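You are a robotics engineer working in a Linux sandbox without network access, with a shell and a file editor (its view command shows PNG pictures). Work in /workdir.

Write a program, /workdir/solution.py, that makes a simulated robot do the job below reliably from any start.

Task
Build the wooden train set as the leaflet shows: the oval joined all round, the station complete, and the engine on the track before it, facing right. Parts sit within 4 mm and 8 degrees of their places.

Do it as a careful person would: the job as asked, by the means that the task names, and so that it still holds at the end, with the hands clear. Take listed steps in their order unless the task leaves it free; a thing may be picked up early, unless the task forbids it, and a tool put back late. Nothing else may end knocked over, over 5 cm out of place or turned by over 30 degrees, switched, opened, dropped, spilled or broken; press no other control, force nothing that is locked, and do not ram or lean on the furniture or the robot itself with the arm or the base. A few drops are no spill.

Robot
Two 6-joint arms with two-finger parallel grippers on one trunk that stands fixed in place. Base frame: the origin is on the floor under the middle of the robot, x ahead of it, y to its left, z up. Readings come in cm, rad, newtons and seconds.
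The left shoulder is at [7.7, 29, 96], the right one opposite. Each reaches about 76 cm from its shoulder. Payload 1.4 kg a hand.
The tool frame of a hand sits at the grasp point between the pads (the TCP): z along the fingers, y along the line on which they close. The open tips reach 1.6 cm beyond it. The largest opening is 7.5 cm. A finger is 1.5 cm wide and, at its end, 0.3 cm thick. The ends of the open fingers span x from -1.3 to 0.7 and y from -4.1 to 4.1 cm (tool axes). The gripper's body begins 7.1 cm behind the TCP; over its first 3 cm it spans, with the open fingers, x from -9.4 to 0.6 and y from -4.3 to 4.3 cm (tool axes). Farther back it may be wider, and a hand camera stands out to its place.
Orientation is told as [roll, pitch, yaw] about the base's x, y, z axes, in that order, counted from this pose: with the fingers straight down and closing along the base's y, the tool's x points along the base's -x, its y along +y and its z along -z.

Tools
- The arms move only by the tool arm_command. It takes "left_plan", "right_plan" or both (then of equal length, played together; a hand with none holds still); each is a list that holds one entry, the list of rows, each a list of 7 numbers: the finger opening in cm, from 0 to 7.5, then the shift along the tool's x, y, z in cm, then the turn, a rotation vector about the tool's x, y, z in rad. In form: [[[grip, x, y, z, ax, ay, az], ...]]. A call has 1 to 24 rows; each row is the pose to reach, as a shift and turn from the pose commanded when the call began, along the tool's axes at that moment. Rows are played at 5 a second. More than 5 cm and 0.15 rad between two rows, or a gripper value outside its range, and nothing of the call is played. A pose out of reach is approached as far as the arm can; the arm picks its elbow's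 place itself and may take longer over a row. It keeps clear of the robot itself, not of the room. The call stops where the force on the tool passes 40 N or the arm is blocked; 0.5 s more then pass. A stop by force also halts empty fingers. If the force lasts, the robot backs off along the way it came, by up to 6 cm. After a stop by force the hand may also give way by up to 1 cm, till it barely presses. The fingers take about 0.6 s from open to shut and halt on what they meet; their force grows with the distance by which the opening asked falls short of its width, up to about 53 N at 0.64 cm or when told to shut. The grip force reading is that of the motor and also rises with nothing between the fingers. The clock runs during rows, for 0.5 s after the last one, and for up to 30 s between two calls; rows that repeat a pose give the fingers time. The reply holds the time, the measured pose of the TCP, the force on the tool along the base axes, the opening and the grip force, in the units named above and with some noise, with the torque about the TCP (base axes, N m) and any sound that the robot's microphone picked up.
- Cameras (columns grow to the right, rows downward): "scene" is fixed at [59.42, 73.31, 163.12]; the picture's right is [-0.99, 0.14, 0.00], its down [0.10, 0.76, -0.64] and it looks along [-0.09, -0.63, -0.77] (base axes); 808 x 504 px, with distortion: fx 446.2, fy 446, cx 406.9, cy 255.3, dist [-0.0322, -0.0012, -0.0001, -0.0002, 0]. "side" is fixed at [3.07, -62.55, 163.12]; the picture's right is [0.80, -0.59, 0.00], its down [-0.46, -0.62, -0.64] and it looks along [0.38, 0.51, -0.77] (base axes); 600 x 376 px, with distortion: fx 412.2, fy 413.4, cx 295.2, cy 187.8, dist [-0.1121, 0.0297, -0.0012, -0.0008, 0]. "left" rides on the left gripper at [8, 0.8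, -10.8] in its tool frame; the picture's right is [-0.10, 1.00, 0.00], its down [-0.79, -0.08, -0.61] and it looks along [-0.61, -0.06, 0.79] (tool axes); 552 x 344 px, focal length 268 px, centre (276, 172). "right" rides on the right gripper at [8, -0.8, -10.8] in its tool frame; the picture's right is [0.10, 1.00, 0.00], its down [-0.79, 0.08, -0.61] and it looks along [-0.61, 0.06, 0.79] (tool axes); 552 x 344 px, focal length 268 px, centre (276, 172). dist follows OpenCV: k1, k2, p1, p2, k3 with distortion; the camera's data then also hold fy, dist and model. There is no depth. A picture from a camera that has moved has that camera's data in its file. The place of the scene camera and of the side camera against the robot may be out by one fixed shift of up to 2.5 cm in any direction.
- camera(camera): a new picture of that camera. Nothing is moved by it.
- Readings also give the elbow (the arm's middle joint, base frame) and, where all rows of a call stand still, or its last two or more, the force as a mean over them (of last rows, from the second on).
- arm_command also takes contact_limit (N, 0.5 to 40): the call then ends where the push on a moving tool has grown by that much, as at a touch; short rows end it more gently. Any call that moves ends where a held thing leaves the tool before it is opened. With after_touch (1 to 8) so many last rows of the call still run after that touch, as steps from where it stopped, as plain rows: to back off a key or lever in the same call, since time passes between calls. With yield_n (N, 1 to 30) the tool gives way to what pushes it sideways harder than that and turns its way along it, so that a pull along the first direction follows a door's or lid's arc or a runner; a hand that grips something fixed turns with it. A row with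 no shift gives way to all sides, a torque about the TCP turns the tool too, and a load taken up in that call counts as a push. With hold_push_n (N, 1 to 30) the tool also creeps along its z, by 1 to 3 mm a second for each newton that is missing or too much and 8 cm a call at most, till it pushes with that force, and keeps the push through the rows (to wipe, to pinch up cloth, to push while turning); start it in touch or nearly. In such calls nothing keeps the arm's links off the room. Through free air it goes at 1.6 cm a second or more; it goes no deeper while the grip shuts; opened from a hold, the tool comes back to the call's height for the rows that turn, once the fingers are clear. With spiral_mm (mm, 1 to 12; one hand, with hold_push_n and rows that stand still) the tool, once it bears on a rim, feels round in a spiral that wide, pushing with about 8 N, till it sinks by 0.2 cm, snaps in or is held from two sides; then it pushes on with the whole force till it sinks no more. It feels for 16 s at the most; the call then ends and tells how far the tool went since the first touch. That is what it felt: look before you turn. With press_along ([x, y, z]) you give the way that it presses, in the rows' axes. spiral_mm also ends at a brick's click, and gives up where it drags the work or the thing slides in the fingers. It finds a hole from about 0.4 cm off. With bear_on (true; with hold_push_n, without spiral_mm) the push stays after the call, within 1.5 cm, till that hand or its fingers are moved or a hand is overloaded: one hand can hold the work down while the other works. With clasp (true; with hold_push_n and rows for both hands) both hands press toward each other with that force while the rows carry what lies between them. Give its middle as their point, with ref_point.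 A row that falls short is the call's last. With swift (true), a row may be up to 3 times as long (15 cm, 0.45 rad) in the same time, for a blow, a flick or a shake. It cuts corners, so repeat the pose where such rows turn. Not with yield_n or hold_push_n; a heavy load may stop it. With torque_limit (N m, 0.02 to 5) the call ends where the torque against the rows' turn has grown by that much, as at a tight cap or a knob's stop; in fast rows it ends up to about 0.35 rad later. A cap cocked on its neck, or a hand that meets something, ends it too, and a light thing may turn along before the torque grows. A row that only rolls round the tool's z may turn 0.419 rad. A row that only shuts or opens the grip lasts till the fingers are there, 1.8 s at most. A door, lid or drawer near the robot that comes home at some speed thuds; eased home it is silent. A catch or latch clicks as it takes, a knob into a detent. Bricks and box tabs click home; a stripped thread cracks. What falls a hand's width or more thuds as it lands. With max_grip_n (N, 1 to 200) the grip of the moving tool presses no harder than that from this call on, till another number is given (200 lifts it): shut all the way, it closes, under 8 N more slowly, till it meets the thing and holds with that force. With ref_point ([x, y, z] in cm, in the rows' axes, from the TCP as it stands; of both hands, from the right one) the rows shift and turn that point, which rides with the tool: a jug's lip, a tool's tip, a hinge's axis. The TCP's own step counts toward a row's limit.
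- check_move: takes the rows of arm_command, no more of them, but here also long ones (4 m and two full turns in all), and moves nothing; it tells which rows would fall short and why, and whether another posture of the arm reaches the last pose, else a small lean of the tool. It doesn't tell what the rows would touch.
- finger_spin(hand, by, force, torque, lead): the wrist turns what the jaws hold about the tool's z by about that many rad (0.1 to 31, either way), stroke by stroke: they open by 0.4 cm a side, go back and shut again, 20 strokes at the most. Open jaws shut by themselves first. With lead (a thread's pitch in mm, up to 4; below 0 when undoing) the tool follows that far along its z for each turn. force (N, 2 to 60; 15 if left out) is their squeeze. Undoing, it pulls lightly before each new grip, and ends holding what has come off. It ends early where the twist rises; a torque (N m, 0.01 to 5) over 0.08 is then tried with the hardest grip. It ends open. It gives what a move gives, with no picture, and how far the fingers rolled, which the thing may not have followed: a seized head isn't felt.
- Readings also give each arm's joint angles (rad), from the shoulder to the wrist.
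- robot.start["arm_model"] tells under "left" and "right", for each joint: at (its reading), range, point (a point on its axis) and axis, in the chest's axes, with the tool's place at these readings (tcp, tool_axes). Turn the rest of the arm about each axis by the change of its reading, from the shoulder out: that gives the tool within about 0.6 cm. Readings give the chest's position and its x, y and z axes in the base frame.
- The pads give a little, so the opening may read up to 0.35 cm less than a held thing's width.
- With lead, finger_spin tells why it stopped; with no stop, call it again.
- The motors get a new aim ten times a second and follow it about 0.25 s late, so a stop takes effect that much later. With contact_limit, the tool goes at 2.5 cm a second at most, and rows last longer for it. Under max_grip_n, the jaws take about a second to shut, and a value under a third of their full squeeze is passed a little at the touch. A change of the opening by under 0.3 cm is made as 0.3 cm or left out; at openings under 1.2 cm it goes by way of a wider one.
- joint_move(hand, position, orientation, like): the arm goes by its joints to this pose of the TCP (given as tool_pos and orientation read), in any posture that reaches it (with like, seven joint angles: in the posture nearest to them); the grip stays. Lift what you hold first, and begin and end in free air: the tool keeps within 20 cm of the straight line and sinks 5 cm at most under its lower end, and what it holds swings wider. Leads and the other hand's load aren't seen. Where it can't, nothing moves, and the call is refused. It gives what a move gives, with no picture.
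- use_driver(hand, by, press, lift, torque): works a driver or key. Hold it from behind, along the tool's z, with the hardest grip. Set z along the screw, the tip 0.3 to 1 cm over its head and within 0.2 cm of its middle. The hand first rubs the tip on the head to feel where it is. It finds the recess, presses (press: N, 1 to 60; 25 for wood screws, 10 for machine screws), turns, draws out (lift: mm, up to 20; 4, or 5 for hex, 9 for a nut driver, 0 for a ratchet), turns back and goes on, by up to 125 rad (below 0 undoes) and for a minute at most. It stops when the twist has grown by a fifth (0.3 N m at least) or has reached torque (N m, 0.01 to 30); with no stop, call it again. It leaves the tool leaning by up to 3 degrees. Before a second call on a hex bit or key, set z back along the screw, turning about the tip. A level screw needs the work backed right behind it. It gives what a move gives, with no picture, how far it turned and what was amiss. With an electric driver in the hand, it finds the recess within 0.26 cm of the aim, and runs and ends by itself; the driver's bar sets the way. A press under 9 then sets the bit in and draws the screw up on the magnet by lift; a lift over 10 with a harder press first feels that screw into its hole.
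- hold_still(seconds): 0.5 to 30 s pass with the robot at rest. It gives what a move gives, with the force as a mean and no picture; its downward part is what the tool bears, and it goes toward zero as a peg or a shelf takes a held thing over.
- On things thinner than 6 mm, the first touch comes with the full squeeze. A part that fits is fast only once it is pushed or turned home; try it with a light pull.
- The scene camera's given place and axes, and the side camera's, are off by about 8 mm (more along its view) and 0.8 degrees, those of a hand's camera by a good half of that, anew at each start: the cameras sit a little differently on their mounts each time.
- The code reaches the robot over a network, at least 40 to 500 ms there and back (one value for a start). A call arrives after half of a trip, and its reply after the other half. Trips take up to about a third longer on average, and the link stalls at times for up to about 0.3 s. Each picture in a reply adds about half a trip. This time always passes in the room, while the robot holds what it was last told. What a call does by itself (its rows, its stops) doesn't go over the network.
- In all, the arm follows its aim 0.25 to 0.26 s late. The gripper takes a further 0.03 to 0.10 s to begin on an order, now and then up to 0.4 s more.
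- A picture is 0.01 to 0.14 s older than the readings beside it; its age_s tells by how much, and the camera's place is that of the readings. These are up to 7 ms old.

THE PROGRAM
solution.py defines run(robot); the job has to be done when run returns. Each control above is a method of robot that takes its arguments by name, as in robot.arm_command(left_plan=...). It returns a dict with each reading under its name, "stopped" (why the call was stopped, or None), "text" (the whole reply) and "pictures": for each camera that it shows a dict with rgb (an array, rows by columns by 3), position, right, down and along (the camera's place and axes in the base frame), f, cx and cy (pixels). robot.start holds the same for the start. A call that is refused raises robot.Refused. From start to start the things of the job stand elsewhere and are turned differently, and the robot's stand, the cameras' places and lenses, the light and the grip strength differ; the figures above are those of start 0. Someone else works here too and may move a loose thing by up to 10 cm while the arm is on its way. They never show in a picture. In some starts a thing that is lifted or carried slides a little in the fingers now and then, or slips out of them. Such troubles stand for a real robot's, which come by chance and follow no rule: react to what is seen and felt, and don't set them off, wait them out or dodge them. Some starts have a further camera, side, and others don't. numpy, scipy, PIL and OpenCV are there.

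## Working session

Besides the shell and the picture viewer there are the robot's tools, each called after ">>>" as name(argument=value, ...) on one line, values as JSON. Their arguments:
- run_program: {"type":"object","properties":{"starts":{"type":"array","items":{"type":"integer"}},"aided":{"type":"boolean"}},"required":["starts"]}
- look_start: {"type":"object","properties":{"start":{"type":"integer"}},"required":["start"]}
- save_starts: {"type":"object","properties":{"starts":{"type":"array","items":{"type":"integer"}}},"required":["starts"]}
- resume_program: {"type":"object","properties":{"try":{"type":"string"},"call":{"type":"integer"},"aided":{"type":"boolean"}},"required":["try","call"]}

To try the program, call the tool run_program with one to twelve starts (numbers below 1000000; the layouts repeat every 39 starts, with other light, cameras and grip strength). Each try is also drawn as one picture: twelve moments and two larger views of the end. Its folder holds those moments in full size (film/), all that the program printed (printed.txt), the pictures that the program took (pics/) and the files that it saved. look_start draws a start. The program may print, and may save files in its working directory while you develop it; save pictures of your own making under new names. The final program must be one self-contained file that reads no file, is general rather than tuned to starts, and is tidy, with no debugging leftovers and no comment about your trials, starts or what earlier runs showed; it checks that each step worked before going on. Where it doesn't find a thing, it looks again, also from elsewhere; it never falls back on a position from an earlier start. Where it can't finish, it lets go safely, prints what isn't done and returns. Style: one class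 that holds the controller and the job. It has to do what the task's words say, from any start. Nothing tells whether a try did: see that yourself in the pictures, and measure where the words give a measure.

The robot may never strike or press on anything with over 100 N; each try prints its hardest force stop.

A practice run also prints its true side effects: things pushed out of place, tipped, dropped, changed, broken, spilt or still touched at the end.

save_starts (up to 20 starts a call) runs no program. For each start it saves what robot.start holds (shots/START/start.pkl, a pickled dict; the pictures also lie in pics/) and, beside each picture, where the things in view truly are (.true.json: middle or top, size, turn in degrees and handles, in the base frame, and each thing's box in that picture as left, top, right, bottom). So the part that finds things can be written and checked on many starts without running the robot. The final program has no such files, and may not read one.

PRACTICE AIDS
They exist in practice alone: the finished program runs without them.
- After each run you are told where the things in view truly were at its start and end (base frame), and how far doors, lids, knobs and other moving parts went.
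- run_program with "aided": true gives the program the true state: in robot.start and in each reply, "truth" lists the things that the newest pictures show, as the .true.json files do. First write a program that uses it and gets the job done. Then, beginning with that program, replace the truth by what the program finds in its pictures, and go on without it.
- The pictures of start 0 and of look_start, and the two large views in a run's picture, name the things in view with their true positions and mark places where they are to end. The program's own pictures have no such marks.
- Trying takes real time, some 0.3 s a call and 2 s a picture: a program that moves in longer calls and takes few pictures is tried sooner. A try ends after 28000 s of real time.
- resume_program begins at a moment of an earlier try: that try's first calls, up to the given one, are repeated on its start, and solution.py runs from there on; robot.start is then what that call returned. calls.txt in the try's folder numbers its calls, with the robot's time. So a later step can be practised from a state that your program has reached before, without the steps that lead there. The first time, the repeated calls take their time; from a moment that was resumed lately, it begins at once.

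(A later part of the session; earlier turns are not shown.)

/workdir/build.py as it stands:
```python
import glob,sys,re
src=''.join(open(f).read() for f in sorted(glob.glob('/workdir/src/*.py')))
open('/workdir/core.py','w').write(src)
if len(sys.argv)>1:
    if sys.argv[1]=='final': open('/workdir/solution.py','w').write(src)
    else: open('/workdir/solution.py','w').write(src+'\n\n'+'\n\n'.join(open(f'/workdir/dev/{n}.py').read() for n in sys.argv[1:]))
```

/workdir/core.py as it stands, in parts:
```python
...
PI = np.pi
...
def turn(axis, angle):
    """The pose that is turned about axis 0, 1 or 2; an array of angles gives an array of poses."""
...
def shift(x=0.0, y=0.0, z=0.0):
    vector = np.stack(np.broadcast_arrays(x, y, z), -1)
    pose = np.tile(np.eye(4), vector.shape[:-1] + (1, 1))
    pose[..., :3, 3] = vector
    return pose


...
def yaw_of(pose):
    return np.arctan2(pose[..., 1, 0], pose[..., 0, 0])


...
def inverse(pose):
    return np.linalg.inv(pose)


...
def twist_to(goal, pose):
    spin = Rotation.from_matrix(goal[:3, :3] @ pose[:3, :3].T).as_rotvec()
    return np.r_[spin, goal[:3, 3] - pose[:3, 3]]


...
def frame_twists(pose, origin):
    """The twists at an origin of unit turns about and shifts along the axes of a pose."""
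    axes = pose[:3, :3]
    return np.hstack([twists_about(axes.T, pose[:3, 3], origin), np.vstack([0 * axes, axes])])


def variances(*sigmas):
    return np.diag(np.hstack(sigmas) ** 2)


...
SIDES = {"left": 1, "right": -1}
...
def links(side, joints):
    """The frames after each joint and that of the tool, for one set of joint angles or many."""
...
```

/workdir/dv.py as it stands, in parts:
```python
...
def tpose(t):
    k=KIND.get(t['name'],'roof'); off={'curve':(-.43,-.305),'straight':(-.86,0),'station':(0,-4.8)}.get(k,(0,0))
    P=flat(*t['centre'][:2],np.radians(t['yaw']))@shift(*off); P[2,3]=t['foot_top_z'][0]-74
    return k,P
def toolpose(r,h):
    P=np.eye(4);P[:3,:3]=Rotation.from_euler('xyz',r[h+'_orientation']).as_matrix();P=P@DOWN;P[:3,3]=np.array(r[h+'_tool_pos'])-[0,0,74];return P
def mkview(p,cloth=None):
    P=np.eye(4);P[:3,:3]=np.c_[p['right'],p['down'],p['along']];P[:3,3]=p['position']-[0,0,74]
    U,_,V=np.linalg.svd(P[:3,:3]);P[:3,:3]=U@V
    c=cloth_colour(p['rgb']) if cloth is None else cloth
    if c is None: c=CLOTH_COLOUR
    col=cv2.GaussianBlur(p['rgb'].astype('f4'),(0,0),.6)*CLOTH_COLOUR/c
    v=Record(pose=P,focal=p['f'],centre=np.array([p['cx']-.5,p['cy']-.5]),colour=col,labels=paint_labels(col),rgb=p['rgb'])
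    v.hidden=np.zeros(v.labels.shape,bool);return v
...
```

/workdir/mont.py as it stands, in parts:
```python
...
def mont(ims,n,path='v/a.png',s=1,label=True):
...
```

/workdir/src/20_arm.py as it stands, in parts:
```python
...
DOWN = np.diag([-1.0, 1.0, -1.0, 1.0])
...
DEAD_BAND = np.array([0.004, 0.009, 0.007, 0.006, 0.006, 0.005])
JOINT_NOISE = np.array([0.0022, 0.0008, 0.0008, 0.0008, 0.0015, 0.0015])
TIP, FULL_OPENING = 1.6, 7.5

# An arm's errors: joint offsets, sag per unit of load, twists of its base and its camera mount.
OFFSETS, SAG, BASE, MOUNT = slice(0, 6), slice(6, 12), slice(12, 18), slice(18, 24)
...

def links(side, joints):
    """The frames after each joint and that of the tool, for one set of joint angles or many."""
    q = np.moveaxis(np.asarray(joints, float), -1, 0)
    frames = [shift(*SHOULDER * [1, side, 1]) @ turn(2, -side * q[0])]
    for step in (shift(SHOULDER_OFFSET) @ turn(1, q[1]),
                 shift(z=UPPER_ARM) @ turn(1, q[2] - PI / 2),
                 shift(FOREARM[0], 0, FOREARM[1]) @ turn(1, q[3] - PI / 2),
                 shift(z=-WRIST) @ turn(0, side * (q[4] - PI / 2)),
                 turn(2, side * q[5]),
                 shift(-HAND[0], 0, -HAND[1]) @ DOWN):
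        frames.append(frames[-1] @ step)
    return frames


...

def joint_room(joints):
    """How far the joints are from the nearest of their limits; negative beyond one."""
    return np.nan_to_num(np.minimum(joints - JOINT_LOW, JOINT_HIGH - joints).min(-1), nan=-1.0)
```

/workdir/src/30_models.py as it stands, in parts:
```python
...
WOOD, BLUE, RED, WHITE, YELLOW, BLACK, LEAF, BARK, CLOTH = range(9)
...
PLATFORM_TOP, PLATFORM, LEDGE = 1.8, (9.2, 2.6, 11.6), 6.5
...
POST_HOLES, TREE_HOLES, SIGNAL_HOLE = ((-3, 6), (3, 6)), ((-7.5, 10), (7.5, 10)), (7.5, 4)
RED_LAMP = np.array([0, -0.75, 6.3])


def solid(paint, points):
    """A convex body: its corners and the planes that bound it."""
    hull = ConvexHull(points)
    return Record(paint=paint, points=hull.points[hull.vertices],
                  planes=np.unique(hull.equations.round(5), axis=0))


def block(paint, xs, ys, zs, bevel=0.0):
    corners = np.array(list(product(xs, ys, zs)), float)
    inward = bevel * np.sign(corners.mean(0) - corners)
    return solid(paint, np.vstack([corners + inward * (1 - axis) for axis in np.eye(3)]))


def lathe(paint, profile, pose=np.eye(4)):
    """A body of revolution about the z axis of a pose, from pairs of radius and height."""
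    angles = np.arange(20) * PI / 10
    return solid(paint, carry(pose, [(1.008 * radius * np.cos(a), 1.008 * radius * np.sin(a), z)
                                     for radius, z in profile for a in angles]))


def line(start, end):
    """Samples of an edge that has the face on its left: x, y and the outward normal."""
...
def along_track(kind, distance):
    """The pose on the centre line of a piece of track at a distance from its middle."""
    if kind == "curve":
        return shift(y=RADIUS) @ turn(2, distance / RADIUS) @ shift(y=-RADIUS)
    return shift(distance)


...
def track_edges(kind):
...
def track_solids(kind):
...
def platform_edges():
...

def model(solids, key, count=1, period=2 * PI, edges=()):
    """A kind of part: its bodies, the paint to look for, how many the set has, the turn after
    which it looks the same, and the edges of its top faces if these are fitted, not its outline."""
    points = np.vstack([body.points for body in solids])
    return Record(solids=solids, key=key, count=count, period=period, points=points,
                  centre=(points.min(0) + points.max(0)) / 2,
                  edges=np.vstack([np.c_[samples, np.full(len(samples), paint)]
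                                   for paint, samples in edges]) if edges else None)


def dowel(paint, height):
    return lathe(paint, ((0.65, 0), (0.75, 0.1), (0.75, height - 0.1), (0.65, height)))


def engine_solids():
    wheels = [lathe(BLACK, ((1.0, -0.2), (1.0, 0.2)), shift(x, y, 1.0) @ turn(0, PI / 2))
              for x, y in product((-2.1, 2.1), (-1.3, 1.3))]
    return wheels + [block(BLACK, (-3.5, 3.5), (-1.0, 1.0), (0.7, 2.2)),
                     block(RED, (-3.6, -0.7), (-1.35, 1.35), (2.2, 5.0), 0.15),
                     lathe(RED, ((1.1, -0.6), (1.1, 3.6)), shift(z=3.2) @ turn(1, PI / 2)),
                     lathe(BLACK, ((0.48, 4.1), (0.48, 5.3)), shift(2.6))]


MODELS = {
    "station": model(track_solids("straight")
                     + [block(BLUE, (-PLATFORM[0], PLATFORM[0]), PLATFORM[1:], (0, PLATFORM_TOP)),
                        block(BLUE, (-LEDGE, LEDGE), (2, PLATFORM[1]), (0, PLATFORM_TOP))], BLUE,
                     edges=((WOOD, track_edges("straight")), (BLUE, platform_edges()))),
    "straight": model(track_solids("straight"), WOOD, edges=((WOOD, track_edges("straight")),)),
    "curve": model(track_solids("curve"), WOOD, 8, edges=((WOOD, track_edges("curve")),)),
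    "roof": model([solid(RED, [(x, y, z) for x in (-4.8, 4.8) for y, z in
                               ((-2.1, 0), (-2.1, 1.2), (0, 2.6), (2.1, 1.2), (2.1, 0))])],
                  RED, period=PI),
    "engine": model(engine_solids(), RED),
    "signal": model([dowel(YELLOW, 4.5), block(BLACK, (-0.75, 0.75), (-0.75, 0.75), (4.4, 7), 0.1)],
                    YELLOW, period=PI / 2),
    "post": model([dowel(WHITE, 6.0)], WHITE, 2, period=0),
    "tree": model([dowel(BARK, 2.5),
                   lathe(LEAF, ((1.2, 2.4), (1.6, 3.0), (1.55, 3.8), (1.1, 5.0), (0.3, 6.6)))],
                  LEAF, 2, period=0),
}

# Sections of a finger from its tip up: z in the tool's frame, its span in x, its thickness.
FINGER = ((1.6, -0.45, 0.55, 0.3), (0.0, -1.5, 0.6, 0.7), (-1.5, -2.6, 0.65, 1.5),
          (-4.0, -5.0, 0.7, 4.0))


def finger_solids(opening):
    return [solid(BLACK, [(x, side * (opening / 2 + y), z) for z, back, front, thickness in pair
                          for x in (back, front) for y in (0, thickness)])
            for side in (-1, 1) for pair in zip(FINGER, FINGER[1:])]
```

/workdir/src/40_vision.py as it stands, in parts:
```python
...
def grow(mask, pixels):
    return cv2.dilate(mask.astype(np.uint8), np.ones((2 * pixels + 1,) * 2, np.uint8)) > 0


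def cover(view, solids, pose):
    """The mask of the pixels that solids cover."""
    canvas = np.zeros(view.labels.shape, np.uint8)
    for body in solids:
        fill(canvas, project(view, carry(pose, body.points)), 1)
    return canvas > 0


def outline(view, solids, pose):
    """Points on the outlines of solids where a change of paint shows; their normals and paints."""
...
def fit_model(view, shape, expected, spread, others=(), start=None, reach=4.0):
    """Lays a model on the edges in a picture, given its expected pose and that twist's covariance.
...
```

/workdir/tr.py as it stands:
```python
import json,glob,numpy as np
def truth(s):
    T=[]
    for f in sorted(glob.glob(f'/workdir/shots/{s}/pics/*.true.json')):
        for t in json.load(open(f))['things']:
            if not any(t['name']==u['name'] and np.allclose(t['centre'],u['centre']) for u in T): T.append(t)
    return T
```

View /workdir/v/a.png

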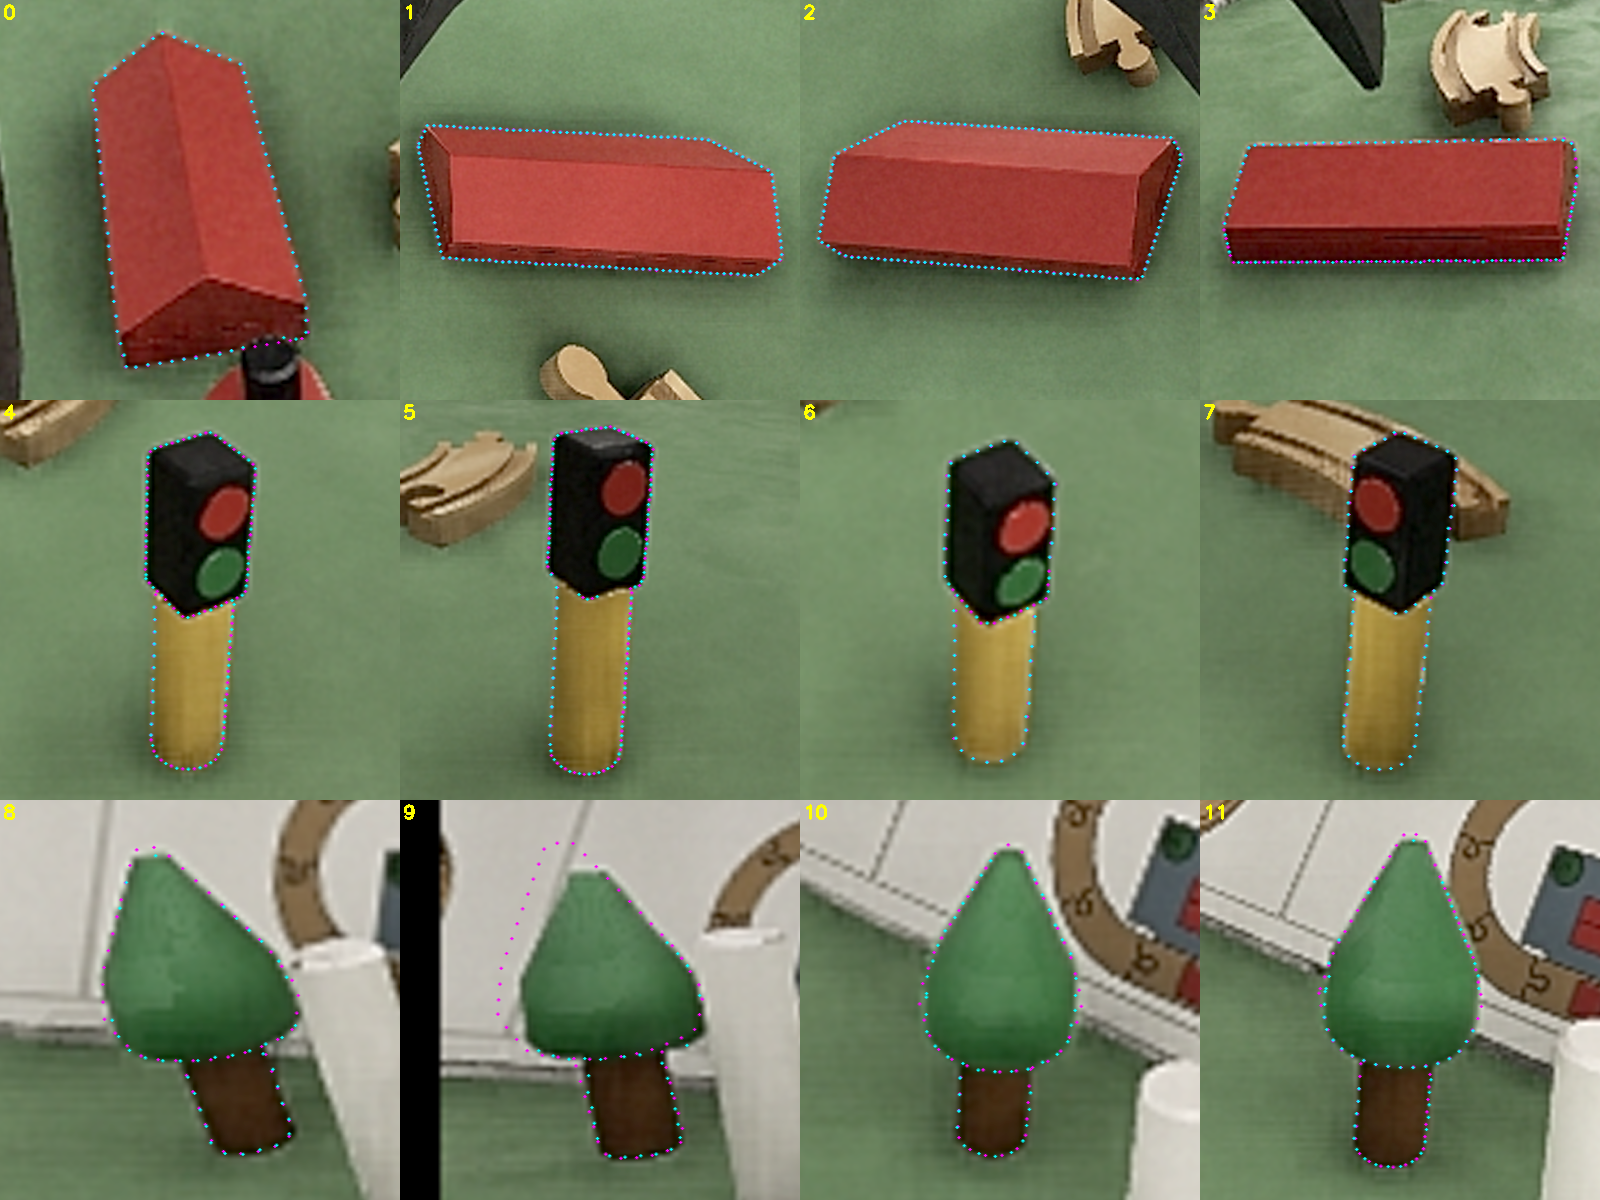

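```bash
cd /workdir
python3 - <<'E'
from dv import *
for s in range(39):
    d=pickle.load(open(f'shots/{s}/start.pkl','rb'))
    st=[tpose(t)[1] for t in truth(s) if t['name']=='toy station'][0]
    e=[np.abs(links(sd,np.delete(d[h+'_joint angles'],2))[6]-toolpose(d,h))[:3,3].max() for h,sd in SIDES.items()]
    print(s,d['chest position'],np.round(d['left_tool_pos']),np.round(d['right_tool_pos']),np.round(d['left_orientation'],1),np.round(d['right_orientation'],1),st[:2,3].round(),np.degrees(yaw_of(st)).round(),np.round(e,2),len(truth(s)))
print(d['text'][:1500])
E
```

```text
0 [-0.0, -0.0, 96.02] [ 31.  14. 102.] [ 26. -47.  96.] [-0.  0.  0.] [-0. -0. -0.] [39.  6.] -87.0 [0.05 0.05] 16
1 [0.02, 0.01, 95.99] [ 30.  15. 102.] [ 26.  -7. 100.] [-0.  0.  0.] [0. 0. 0.] [39.  7.] -91.0 [0.03 0.04] 16
2 [-0.02, 0.0, 96.0] [28. 44. 95.] [ 28. -18. 101.] [ 0.  0. -0.] [ 0.  0. -0.] [37.  8.] -137.0 [0.04 0.02] 16
3 [-0.0, 0.0, 96.0] [27. 45. 99.] [ 34. -20.  96.] [ 0.  0. -0.] [0. 0. 0.] [41. -6.] 30.0 [0.06 0.03] 16
4 [-0.02, 0.0, 95.99] [31. 13. 96.] [ 32. -10.  98.] [-0.  0. -0.] [0. 0. 0.] [39. 22.] -167.0 [0.02 0.07] 16
5 [0.02, 0.01, 95.99] [31. 13. 96.] [ 32. -10.  96.] [-0.  0. -0.] [-0. -0.  0.] [23.  3.] -84.0 [0.03 0.01] 16
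6 [0.01, 0.0, 96.01] [32. 11. 96.] [ 35. -17.  96.] [ 0. -0.  0.] [ 0.  0. -0.] [45. 13.] 167.0 [0.   0.05] 16
7 [0.01, 0.02, 96.01] [31. 13. 98.] [ 27. -45. 102.] [-0.  0. -0.] [-0. -0. -0.] [39. 16.] 170.0 [0.03 0.05] 16
8 [0.0, 0.01, 95.99] [ 25.  48. 102.] [ 27. -44. 100.] [ 0. -0.  0.] [-0. -0. -0.] [39. 12.] 155.0 [0.02 0.04] 16
9 [0.01, 0.01, 96.0] [28. 57. 96.] [ 36. -47.  95.] [ 0. -0.  0.] [-0. -0.  0.] [31. 13.] -86.0 [0.03 0.03] 16
10 [0.01, 0.01, 95.99] [30. 14. 96.] [ 32. -10.  96.] [-0.  0. -0.] [ 0. -0.  0.] [40.  1.] -9.0 [0.03 0.02] 16
11 [-0.01, 0.02, 95.99] [36. 17. 96.] [ 31. -54.  96.] [ 0. -0.  0.] [-0.  0. -0.] [38. 13.] -137.0 [0.03 0.03] 16
12 [0.01, -0.01, 96.0] [32. 53. 96.] [ 31. -13.  96.] [0. 0. 0.] [0. 0. 0.] [37. 11.] -83.0 [0.01 0.06] 16
13 [0.0, -0.01, 96.0] [26. 47. 96.] [ 30. -14.  96.] [0. 0. 0.] [0. 0. 0.] [48.  7.] 22.0 [0.02 0.01] 16
14 [-0.01, 0.01, 96.01] [32. 10. 96.] [ 30. -16. 100.] [-0.  0. -0.] [0. 0. 0.] [48.  2.] 65.0 [0.04 0.02] 16
15 [-0.0, -0.02, 96.01] [32. 10. 96.] [ 28. -18. 102.] [-0.  0. -0.] [ 0. -0. -0.] [29.  2.] -119.0 [0.01 0.05] 16
16 [0.0, 0.0, 96.0] [27.  6. 96.] [ 25. -48.  99.] [-0.  0. -0.] [-0. -0. -0.] [39. -2.] -40.0 [0.03 0.02] 16
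17 [0.0, -0.0, 95.99] [26. 47. 98.] [ 26. -46.  96.] [ 0.  0. -0.] [-0.  0. -0.] [45.  4.] 4.0 [0.03 0.04] 16
18 [-0.0, 0.01, 96.0] [27.  6. 99.] [ 33. -21.  96.] [-0.  0. -0.] [-0.  0. -0.] [43. -6.] 46.0 [0.02 0.02] 16
19 [-0.01, 0.0, 96.01] [32.  8. 96.] [ 30. -15. 102.] [0. 0. 0.] [0. 0. 0.] [53. -4.] 51.0 [0.03 0.03] 16
20 [-0.01, -0.0, 96.0] [ 26.  46. 102.] [ 33. -52.  96.] [ 0. -0.  0.] [-0. -0. -0.] [49. 14.] 98.0 [0.02 0.02] 16
21 [-0.0, 0.02, 95.99] [34. 20. 96.] [ 28. -44.  98.] [0. 0. 0.] [-0.  0. -0.] [31. 14.] 177.0 [0.01 0.02] 16
22 [-0.01, 0.0, 95.99] [31. 11. 96.] [ 35. -18.  96.] [-0.  0. -0.] [0. 0. 0.] [46.  2.] -17.0 [0.01 0.03] 16
23 [0.0, 0.01, 95.99] [24. 49. 96.] [ 28. -43. 100.] [0. 0. 0.] [-0. -0. -0.] [34. 13.] -36.0 [0.02 0.01] 16
24 [0.01, -0.01, 96.0] [32. 11. 96.] [ 32. -10.  96.] [ 0. -0. -0.] [ 0. -0.  0.] [32.  6.] -90.0 [0.01 0.05] 16
25 [-0.0, -0.0, 96.01] [30. 40. 96.] [ 30. -25.  96.] [0. 0. 0.] [ 0. -0.  0.] [ 47. -17.] 8.0 [0.04 0.04] 16
26 [-0.01, 0.02, 96.0] [28. 43. 96.] [ 35. -19.  96.] [0. 0. 0.] [0. 0. 0.] [49. -6.] 9.0 [0.03 0.01] 16
27 [-0.0, -0.01, 95.99] [34. 19. 96.] [ 28. -44.  96.] [-0.  0. -0.] [-0.  0. -0.] [34. 20.] -107.0 [0.01 0.02] 16
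28 [0.01, -0.01, 96.02] [26. 46. 96.] [ 26. -46.  96.] [0. 0. 0.] [-0.  0. -0.] [43. 13.] 105.0 [0.03 0.02] 16
29 [-0.0, 0.0, 96.0] [28. 43. 96.] [ 30. -56.  96.] [ 0. -0.  0.] [-0. -0.  0.] [42. -7.] 18.0 [0.04 0.04] 16
30 [0.01, 0.01, 95.99] [32. 11. 96.] [ 31. -12.  96.] [-0.  0. -0.] [0. 0. 0.] [39. 10.] -168.0 [0.04 0.04] 16
31 [-0.02, 0.0, 96.0] [ 29.  26. 101.] [ 30. -40.  95.] [-0.  0.  0.] [-0.  0. -0.] [22.  4.] -81.0 [0.01 0.03] 16
32 [-0.01, -0.01, 95.99] [32.  9. 96.] [ 30. -55.  96.] [-0. -0. -0.] [-0.  0. -0.] [35. -2.] -56.0 [0.04 0.03] 16
33 [0.0, 0.0, 96.01] [31. 54. 96.] [ 34. -51.  96.] [0. 0. 0.] [-0. -0. -0.] [37.  6.] -88.0 [0.03 0.05] 16
34 [0.0, -0.0, 95.99] [32. 11. 99.] [ 26. -47. 101.] [ 0. -0.  0.] [-0. -0.  0.] [36.  4.] -82.0 [0.05 0.04] 16
35 [0.0, -0.0, 96.0] [38. 18. 96.] [ 32. -53.  96.] [-0.  0.  0.] [-0. -0. -0.] [38. -4.] 10.0 [0.05 0.04] 16
36 [-0.0, 0.0, 95.99] [31. 13. 96.] [ 30. -14.  96.] [ 0.  0. -0.] [ 0.  0. -0.] [31.  7.] -73.0 [0.04 0.06] 16
37 [0.01, -0.01, 95.99] [ 24.  49. 101.] [32. -8. 96.] [0. 0. 0.] [-0. -0.  0.] [39. 11.] -39.0 [0.04 0.02] 16
38 [0.01, -0.0, 96.0] [28. 43. 96.] [ 30. -56.  96.] [0. 0. 0.] [-0.  0. -0.] [40. -3.] -7.0 [0.04 0.04] 16
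time_s: 0.0
left_tool_pos: [27.97, 43.47, 95.64]
left_orientation: [0.012, 0.002, 0.002]
left_wrist_force: [1.3, 0.3, -0.3]
left_moment: [0.01, 0.04, -0.02]
left_width: 7.49
left_grip_force: 0.0
left_joint angles: [-0.466, 0.093, 0.0, 1.824, 1.222, 1.583, -0.464]
left_elbow: [9.99, 31.99, 122.31]
right_tool_pos: [29.5, -55.56, 95.84]
right_orientation: [-0.017, 0.004, -0.005]
right_wrist_force: [-0.5, 0.2, -0.1]
right_moment: [-0.05, 0.02, -0.03]
right_width: 7.49
right_grip_force: 0.0
right_joint angles: [-0.735, 0.405, 0.0, 1.421, 1.307, 1.587, -0.731]
right_elbow: [15.2, -38.29, 120.31]
chest position: [0.01, -0.0, 96.0]
chest axes: [[1.0, 0.0, 0.0], [0.0, 1.0, 0.0], [0.0, 0.0, 1.0]]
```

```bash
cd /workdir && python3 - <<'E'
from dv import *
ims=[];lab=[]
for s in (1,3,6,9,13,17,22,26,31):
    d=pickle.load(open(f'shots/{s}/start.pkl','rb'));ims.append(d['pictures']['scene']['rgb'][60:,100:]);lab.append(s)
mont(ims,3,s=.78,label=lab)
E
```

```text
(no output)
```

View /workdir/v/a.png

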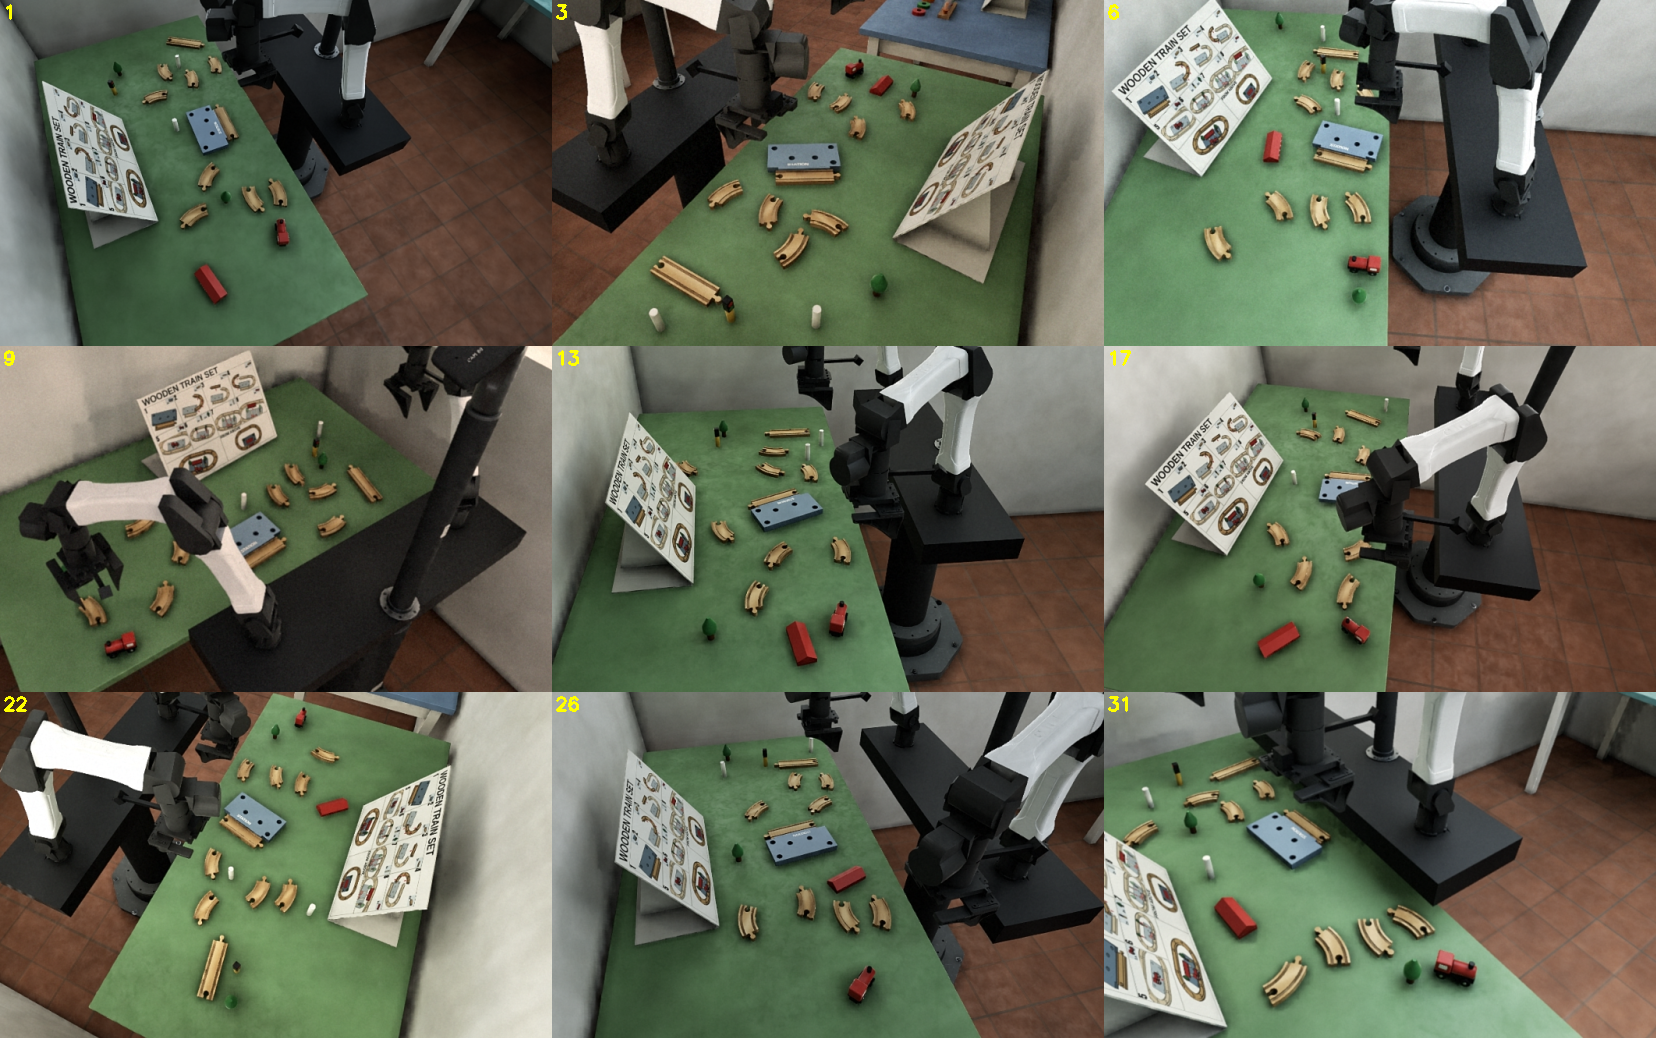

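```bash
cd /workdir && python3 - <<'E'
import re
s=open('src/20_arm.py').read()
a=s.index("# An arm's errors");b=s.index("def links")
s=s[:a]+'''# An arm's errors: offsets, sag per unit of load and present play of its joints; twists of its base
# and of its camera's mount.
OFFSETS, SAG, PLAY, BASE, MOUNT = (slice(6 * i, 6 * i + 6) for i in range(5))
ERROR_MEAN = np.r_[np.zeros(7), 0.0005, 0.0005, 0.01, 0.016, np.zeros(19)]
ERROR_SIGMA = np.r_[[0.025] * 6, 1e-6, 0.001, 0.0015, 0.006, 0.008, 1e-6, JOINT_PLAY,
                    0.012, 0.012, 0.005, 0.3, 0.3, 0.6, [0.007] * 3, 0.5, 0.5, 0.9]


'''+s[b:]
s=s.replace("JOINT_NOISE","JOINT_PLAY")
s=s.replace('''def joint_room''','''def tool_at(side, joints):
    return links(side, joints)[6]


def joint_room''')
open('src/20_arm.py','w').write(s)

s=open('src/30_models.py').read()
a=s.index("def model(solids")
s=s[:a]+'''def dowel(paint, height):
    return lathe(paint, ((0.65, 0), (0.75, 0.1), (0.75, height - 0.1), (0.65, height)))


def engine_solids():
    wheels = [lathe(BLACK, ((1.0, -0.2), (1.0, 0.2)), shift(x, y, 1.0) @ turn(0, PI / 2))
              for x, y in product((-2.1, 2.1), (-1.3, 1.3))]
    boiler = ((1.0, -0.65), (1.15, -0.5), (1.15, 3.25), (1.0, 3.4))
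    return wheels + [block(BLACK, (-3.6, 3.6), (-0.9, 0.9), (0.6, 2.1), 0.1),
                     block(RED, (-3.62, -0.87), (-1.4, 1.4), (2.1, 4.7), 0.19),
                     lathe(RED, boiler, shift(z=3.0) @ turn(1, PI / 2)),
                     lathe(BLACK, ((0.49, 4.1), (0.49, 5.22), (0.41, 5.3)), shift(2.3))]


def grips(sites, sides, tilts=TILTS):
    """Poses of the tool in a part's frame, each with its cost. The fingertips stand at a site
    (a pose and its cost), come from one of so many sides, and tilt about the closing line."""
    poses = [site @ turn(2, 2 * PI * side / sides) @ shift(z=0.45 * abs(np.sin(tilt)))
             @ turn(1, -tilt) @ DOWN @ shift(0.1, 0, -TIP)
             for (site, _), side, tilt in product(sites, range(sides), tilts)]
    costs = [cost + 2.5 * abs(tilt) for (_, cost), _, tilt in product(sites, range(sides), tilts)]
    return np.array(poses), np.array(costs)


def track_grips(kind, distances):
    return grips([(along_track(kind, distance) @ shift(z=0.2), 0.15 * abs(distance))
                  for distance in distances], 2)


def model(solids, key, grasps=(None, None), width=0.0, count=1, folds=1, edges=()):
    """A kind of part: its bodies, the paint to look for, the grips on it and its width there, how
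    many the set has, in how many turns it looks the same, and the edges of its top faces if these
    are to be fitted instead of its outline."""
    points = np.vstack([body.points for body in solids])
    return Record(solids=solids, key=key, grips=grasps[0], grip_costs=grasps[1], width=width,
                  count=count, folds=folds, points=points,
                  centre=(points.min(0) + points.max(0)) / 2,
                  edges=np.vstack([np.c_[samples, np.full(len(samples), paint)]
                                   for paint, samples in edges]) if edges else None)


MODELS = {
    "station": model(
        track_solids("straight")
        + [block(BLUE, (-PLATFORM[0], PLATFORM[0]), PLATFORM[1:], (0, PLATFORM_TOP)),
           block(BLUE, (-LEDGE, LEDGE), (2, PLATFORM[1]), (0, PLATFORM_TOP))],
        BLUE, grips([(shift(0, 6, PLATFORM_TOP - 0.5) @ turn(2, PI / 2), 0)], 2, TILTS[:3]), 4.5,
        edges=((WOOD, track_edges("straight")), (BLUE, platform_edges()))),
    "curve": model(track_solids("curve"), WOOD, track_grips("curve", range(-2, 3)), 4.0, count=8,
                   edges=((WOOD, track_edges("curve")),)),
    "straight": model(track_solids("straight"), WOOD, track_grips("straight", range(-4, 5, 2)), 4.0,
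                      edges=((WOOD, track_edges("straight")),)),
    "engine": model(engine_solids(), RED, grips([(shift(-2.2, 0, 2.9), 0)], 2), 2.8),
    "roof": model([solid(RED, [(x, side * y, z) for x, side in product((-4.8, 4.8), (-1, 1))
                               for y, z in ((2.1, 0), (2.1, 1.2), (0, 2.6))])],
                  RED, track_grips("roof", (-2, 0, 2)), 4.2, folds=2),
    "signal": model([dowel(YELLOW, 4.1), block(BLACK, (-0.75, 0.75), (-0.75, 0.75), (4, 7), 0.13)],
                    YELLOW, grips([(shift(z=4.8), 0)], 4), 1.5),
    "post": model([dowel(WHITE, 6.0)], WHITE, grips([(shift(z=4.0), 0)], ROUND), 1.5, count=2,
                  folds=ROUND),
    "tree": model([dowel(BARK, 2.5),
                   lathe(LEAF, ((0.9, 2.4), (1.37, 2.6), (1.6, 3.3), (1.35, 4.2), (0.22, 6.6)))],
                  LEAF, grips([(shift(z=2.5), 0)], ROUND), 3.2, count=2, folds=ROUND),
}


# ------------------------------------------------------------------------------- shape of the hand

# Sections of a finger from its tip up: z in the tool's frame, x of its back edge, and how far its
# inner and outer faces lie beyond half the opening. All have the same front edge.
FINGER = np.array([(1.5, -0.46, 0, 0.27), (0.9, -1.07, 0, 0.46), (-0.9, -2.67, 0.06, 0.76),
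                   (-2.6, -4.42, 0.22, 1.46), (-4.6, -6.2, 0.3, 2.31), (-5.6, -7.2, 0.3, 2.7)])
FINGER_FRONT, CAMERA = 0.52, (8.0, 0.0, -10.8)


def finger_corners(section, opening, side):
    z, back, inner, outer = section
    return [(x, side * (opening / 2 + y), z) for x, y in
            ((back, inner), (FINGER_FRONT, inner), (FINGER_FRONT, outer), (back, inner + 0.2))]


def finger_solids(opening):
    return [solid(BLACK, finger_corners(low, opening, side) + finger_corners(high, opening, side))
            for side in (-1, 1) for low, high in zip(FINGER, FINGER[1:])]


def palm_solid(opening):
    half = max(4.3, opening / 2 + 3.2)
    return block(BLACK, (-9.4, 1.0), (-half, half), (-8.5, -5.3))


def hand_points(opening):
    """Points all over the lower side of a hand, its camera and its wrist."""
    heights = np.r_[np.arange(TIP, -1, -0.4), np.arange(-1.3, -5.6, -0.8)]
    sections = np.c_[heights, np.array([np.interp(-heights, -FINGER[:, 0], column)
                                        for column in FINGER.T[1:]]).T]
    corners = np.array([finger_corners(section, opening, side)
                        for section in sections for side in (-1, 1)])
    half = max(4.3, opening / 2 + 3.0)
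    palm = [(x, y, min(-5.6, x + 2.0)) for x in np.linspace(-9.6, 1, 9)
            for y in np.linspace(-half, half, 10)]
    camera = CAMERA + np.array(list(product((-1.6, 0, 1.6), (-2.2, 0, 2.2), (-1.6, 1.6))))
    wrist = list(product((-10.5, 2), (-6, 6), (-13, -20, -28)))
    return np.vstack([corners[:, [0, 1, 2]].reshape(-1, 3), corners.mean(1), palm, camera, wrist])

'''
s=s.replace('''RED_LAMP = np.array([0, -0.75, 6.3])
''','''RED_LAMP = np.array([0, -0.75, 6.15])
TILTS, ROUND = np.radians([0, 10, 20, 32, 44, 56, -15]), 12
''')
open('src/30_models.py','w').write(s)
E
python3 build.py && cat > t9.py <<'E'
from dv import *
import time
p0,P0=pickle.load(open('fing.pkl','rb'))
ims=[];k=4;bad=0;E=[]
for s in range(40):
    d=pickle.load(open(f'shots/{s}/start.pkl','rb'))
    for h in SIDES:
        v=mkview(d['pictures'][h]);v.pose=inverse(toolpose(d,h))@v.pose
        sh=model(finger_solids(d[h+'_width']),BLACK)
        J=frame_twists(v.pose,np.zeros(3));S=J@variances(ERROR_SIGMA[MOUNT])@J.T
        v.hidden[215:]=True
        f=fit_model(v,sh,np.eye(4),S,reach=30);f=fit_model(v,sh,np.eye(4),S,start=f.pose,reach=6)
        e=twist_to(f.pose,P0[k]);k+=1;E.append(e)
        if abs(e[3:]).max()>.12 or f.quality<.8: print(s,h,e,f.quality)
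        if s in (2,9,20,33):
            m=grow(cover(v,sh.solids+[palm_solid(7.5)],f.pose),3);im=(255*(v.rgb/255)**.6).astype('u1');im[m,0]=np.minimum(im[m,0].astype(int)+90,255);ims.append(im[::-1,::-1])
print(np.mean(E,0),np.std(E,0))
mont(ims[:6],3)
print(len(hand_points(5)))
E
python3 t9.py
```

```text
[ 0.     0.002  0.    -0.041 -0.     0.02 ] [0.002 0.002 0.003 0.003 0.006 0.026]
224
```

View /workdir/v/a.png

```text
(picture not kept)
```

```bash
cd /workdir
python3 - <<'E'
s=open('src/30_models.py').read()
s=s.replace('''    half = max(4.3, opening / 2 + 3.2)
    return block(BLACK, (-9.4, 1.0), (-half, half), (-8.5, -5.3))''','''    half = max(4.3, opening / 2 + 2.8)
    return block(BLACK, (-9.4, 1.0), (-half, half), (-8.5, -6.2))''')
open('src/30_models.py','w').write(s)
E
python3 build.py && python3 t9.py && ls src && tail -60 src/30_models.py
```

```text
[ 0.     0.002  0.    -0.041 -0.     0.02 ] [0.002 0.002 0.003 0.003 0.006 0.026]
224
10_head.py
20_arm.py
30_models.py
40_vision.py
           block(BLUE, (-LEDGE, LEDGE), (2, PLATFORM[1]), (0, PLATFORM_TOP))],
        BLUE, grips([(shift(0, 6, PLATFORM_TOP - 0.5) @ turn(2, PI / 2), 0)], 2, TILTS[:3]), 4.5,
        edges=((WOOD, track_edges("straight")), (BLUE, platform_edges()))),
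    "curve": model(track_solids("curve"), WOOD, track_grips("curve", range(-2, 3)), 4.0, count=8,
                   edges=((WOOD, track_edges("curve")),)),
    "straight": model(track_solids("straight"), WOOD, track_grips("straight", range(-4, 5, 2)), 4.0,
                      edges=((WOOD, track_edges("straight")),)),
    "engine": model(engine_solids(), RED, grips([(shift(-2.2, 0, 2.9), 0)], 2), 2.8),
    "roof": model([solid(RED, [(x, side * y, z) for x, side in product((-4.8, 4.8), (-1, 1))
                               for y, z in ((2.1, 0), (2.1, 1.2), (0, 2.6))])],
                  RED, track_grips("roof", (-2, 0, 2)), 4.2, folds=2),
    "signal": model([dowel(YELLOW, 4.1), block(BLACK, (-0.75, 0.75), (-0.75, 0.75), (4, 7), 0.13)],
                    YELLOW, grips([(shift(z=4.8), 0)], 4), 1.5),
    "post": model([dowel(WHITE, 6.0)], WHITE, grips([(shift(z=4.0), 0)], ROUND), 1.5, count=2,
                  folds=ROUND),
    "tree": model([dowel(BARK, 2.5),
                   lathe(LEAF, ((0.9, 2.4), (1.37, 2.6), (1.6, 3.3), (1.35, 4.2), (0.22, 6.6)))],
                  LEAF, grips([(shift(z=2.5), 0)], ROUND), 3.2, count=2, folds=ROUND),
}


# ------------------------------------------------------------------------------- shape of the hand

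# Sections of a finger from its tip up: z in the tool's frame, x of its back edge, and how far its
# inner and outer faces lie beyond half the opening. All have the same front edge.
FINGER = np.array([(1.5, -0.46, 0, 0.27), (0.9, -1.07, 0, 0.46), (-0.9, -2.67, 0.06, 0.76),
                   (-2.6, -4.42, 0.22, 1.46), (-4.6, -6.2, 0.3, 2.31), (-5.6, -7.2, 0.3, 2.7)])
FINGER_FRONT, CAMERA = 0.52, (8.0, 0.0, -10.8)


def finger_corners(section, opening, side):
    z, back, inner, outer = section
    return [(x, side * (opening / 2 + y), z) for x, y in
            ((back, inner), (FINGER_FRONT, inner), (FINGER_FRONT, outer), (back, inner + 0.2))]


def finger_solids(opening):
    return [solid(BLACK, finger_corners(low, opening, side) + finger_corners(high, opening, side))
            for side in (-1, 1) for low, high in zip(FINGER, FINGER[1:])]


def palm_solid(opening):
    half = max(4.3, opening / 2 + 2.8)
    return block(BLACK, (-9.4, 1.0), (-half, half), (-8.5, -6.2))


def hand_points(opening):
    """Points all over the lower side of a hand, its camera and its wrist."""
    heights = np.r_[np.arange(TIP, -1, -0.4), np.arange(-1.3, -5.6, -0.8)]
    sections = np.c_[heights, np.array([np.interp(-heights, -FINGER[:, 0], column)
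                                        for column in FINGER.T[1:]]).T]
    corners = np.array([finger_corners(section, opening, side)
                        for section in sections for side in (-1, 1)])
    half = max(4.3, opening / 2 + 3.0)
    palm = [(x, y, min(-5.6, x + 2.0)) for x in np.linspace(-9.6, 1, 9)
            for y in np.linspace(-half, half, 10)]
    camera = CAMERA + np.array(list(product((-1.6, 0, 1.6), (-2.2, 0, 2.2), (-1.6, 1.6))))
    wrist = list(product((-10.5, 2), (-6, 6), (-13, -20, -28)))
    return np.vstack([corners[:, [0, 1, 2]].reshape(-1, 3), corners.mean(1), palm, camera, wrist])
```

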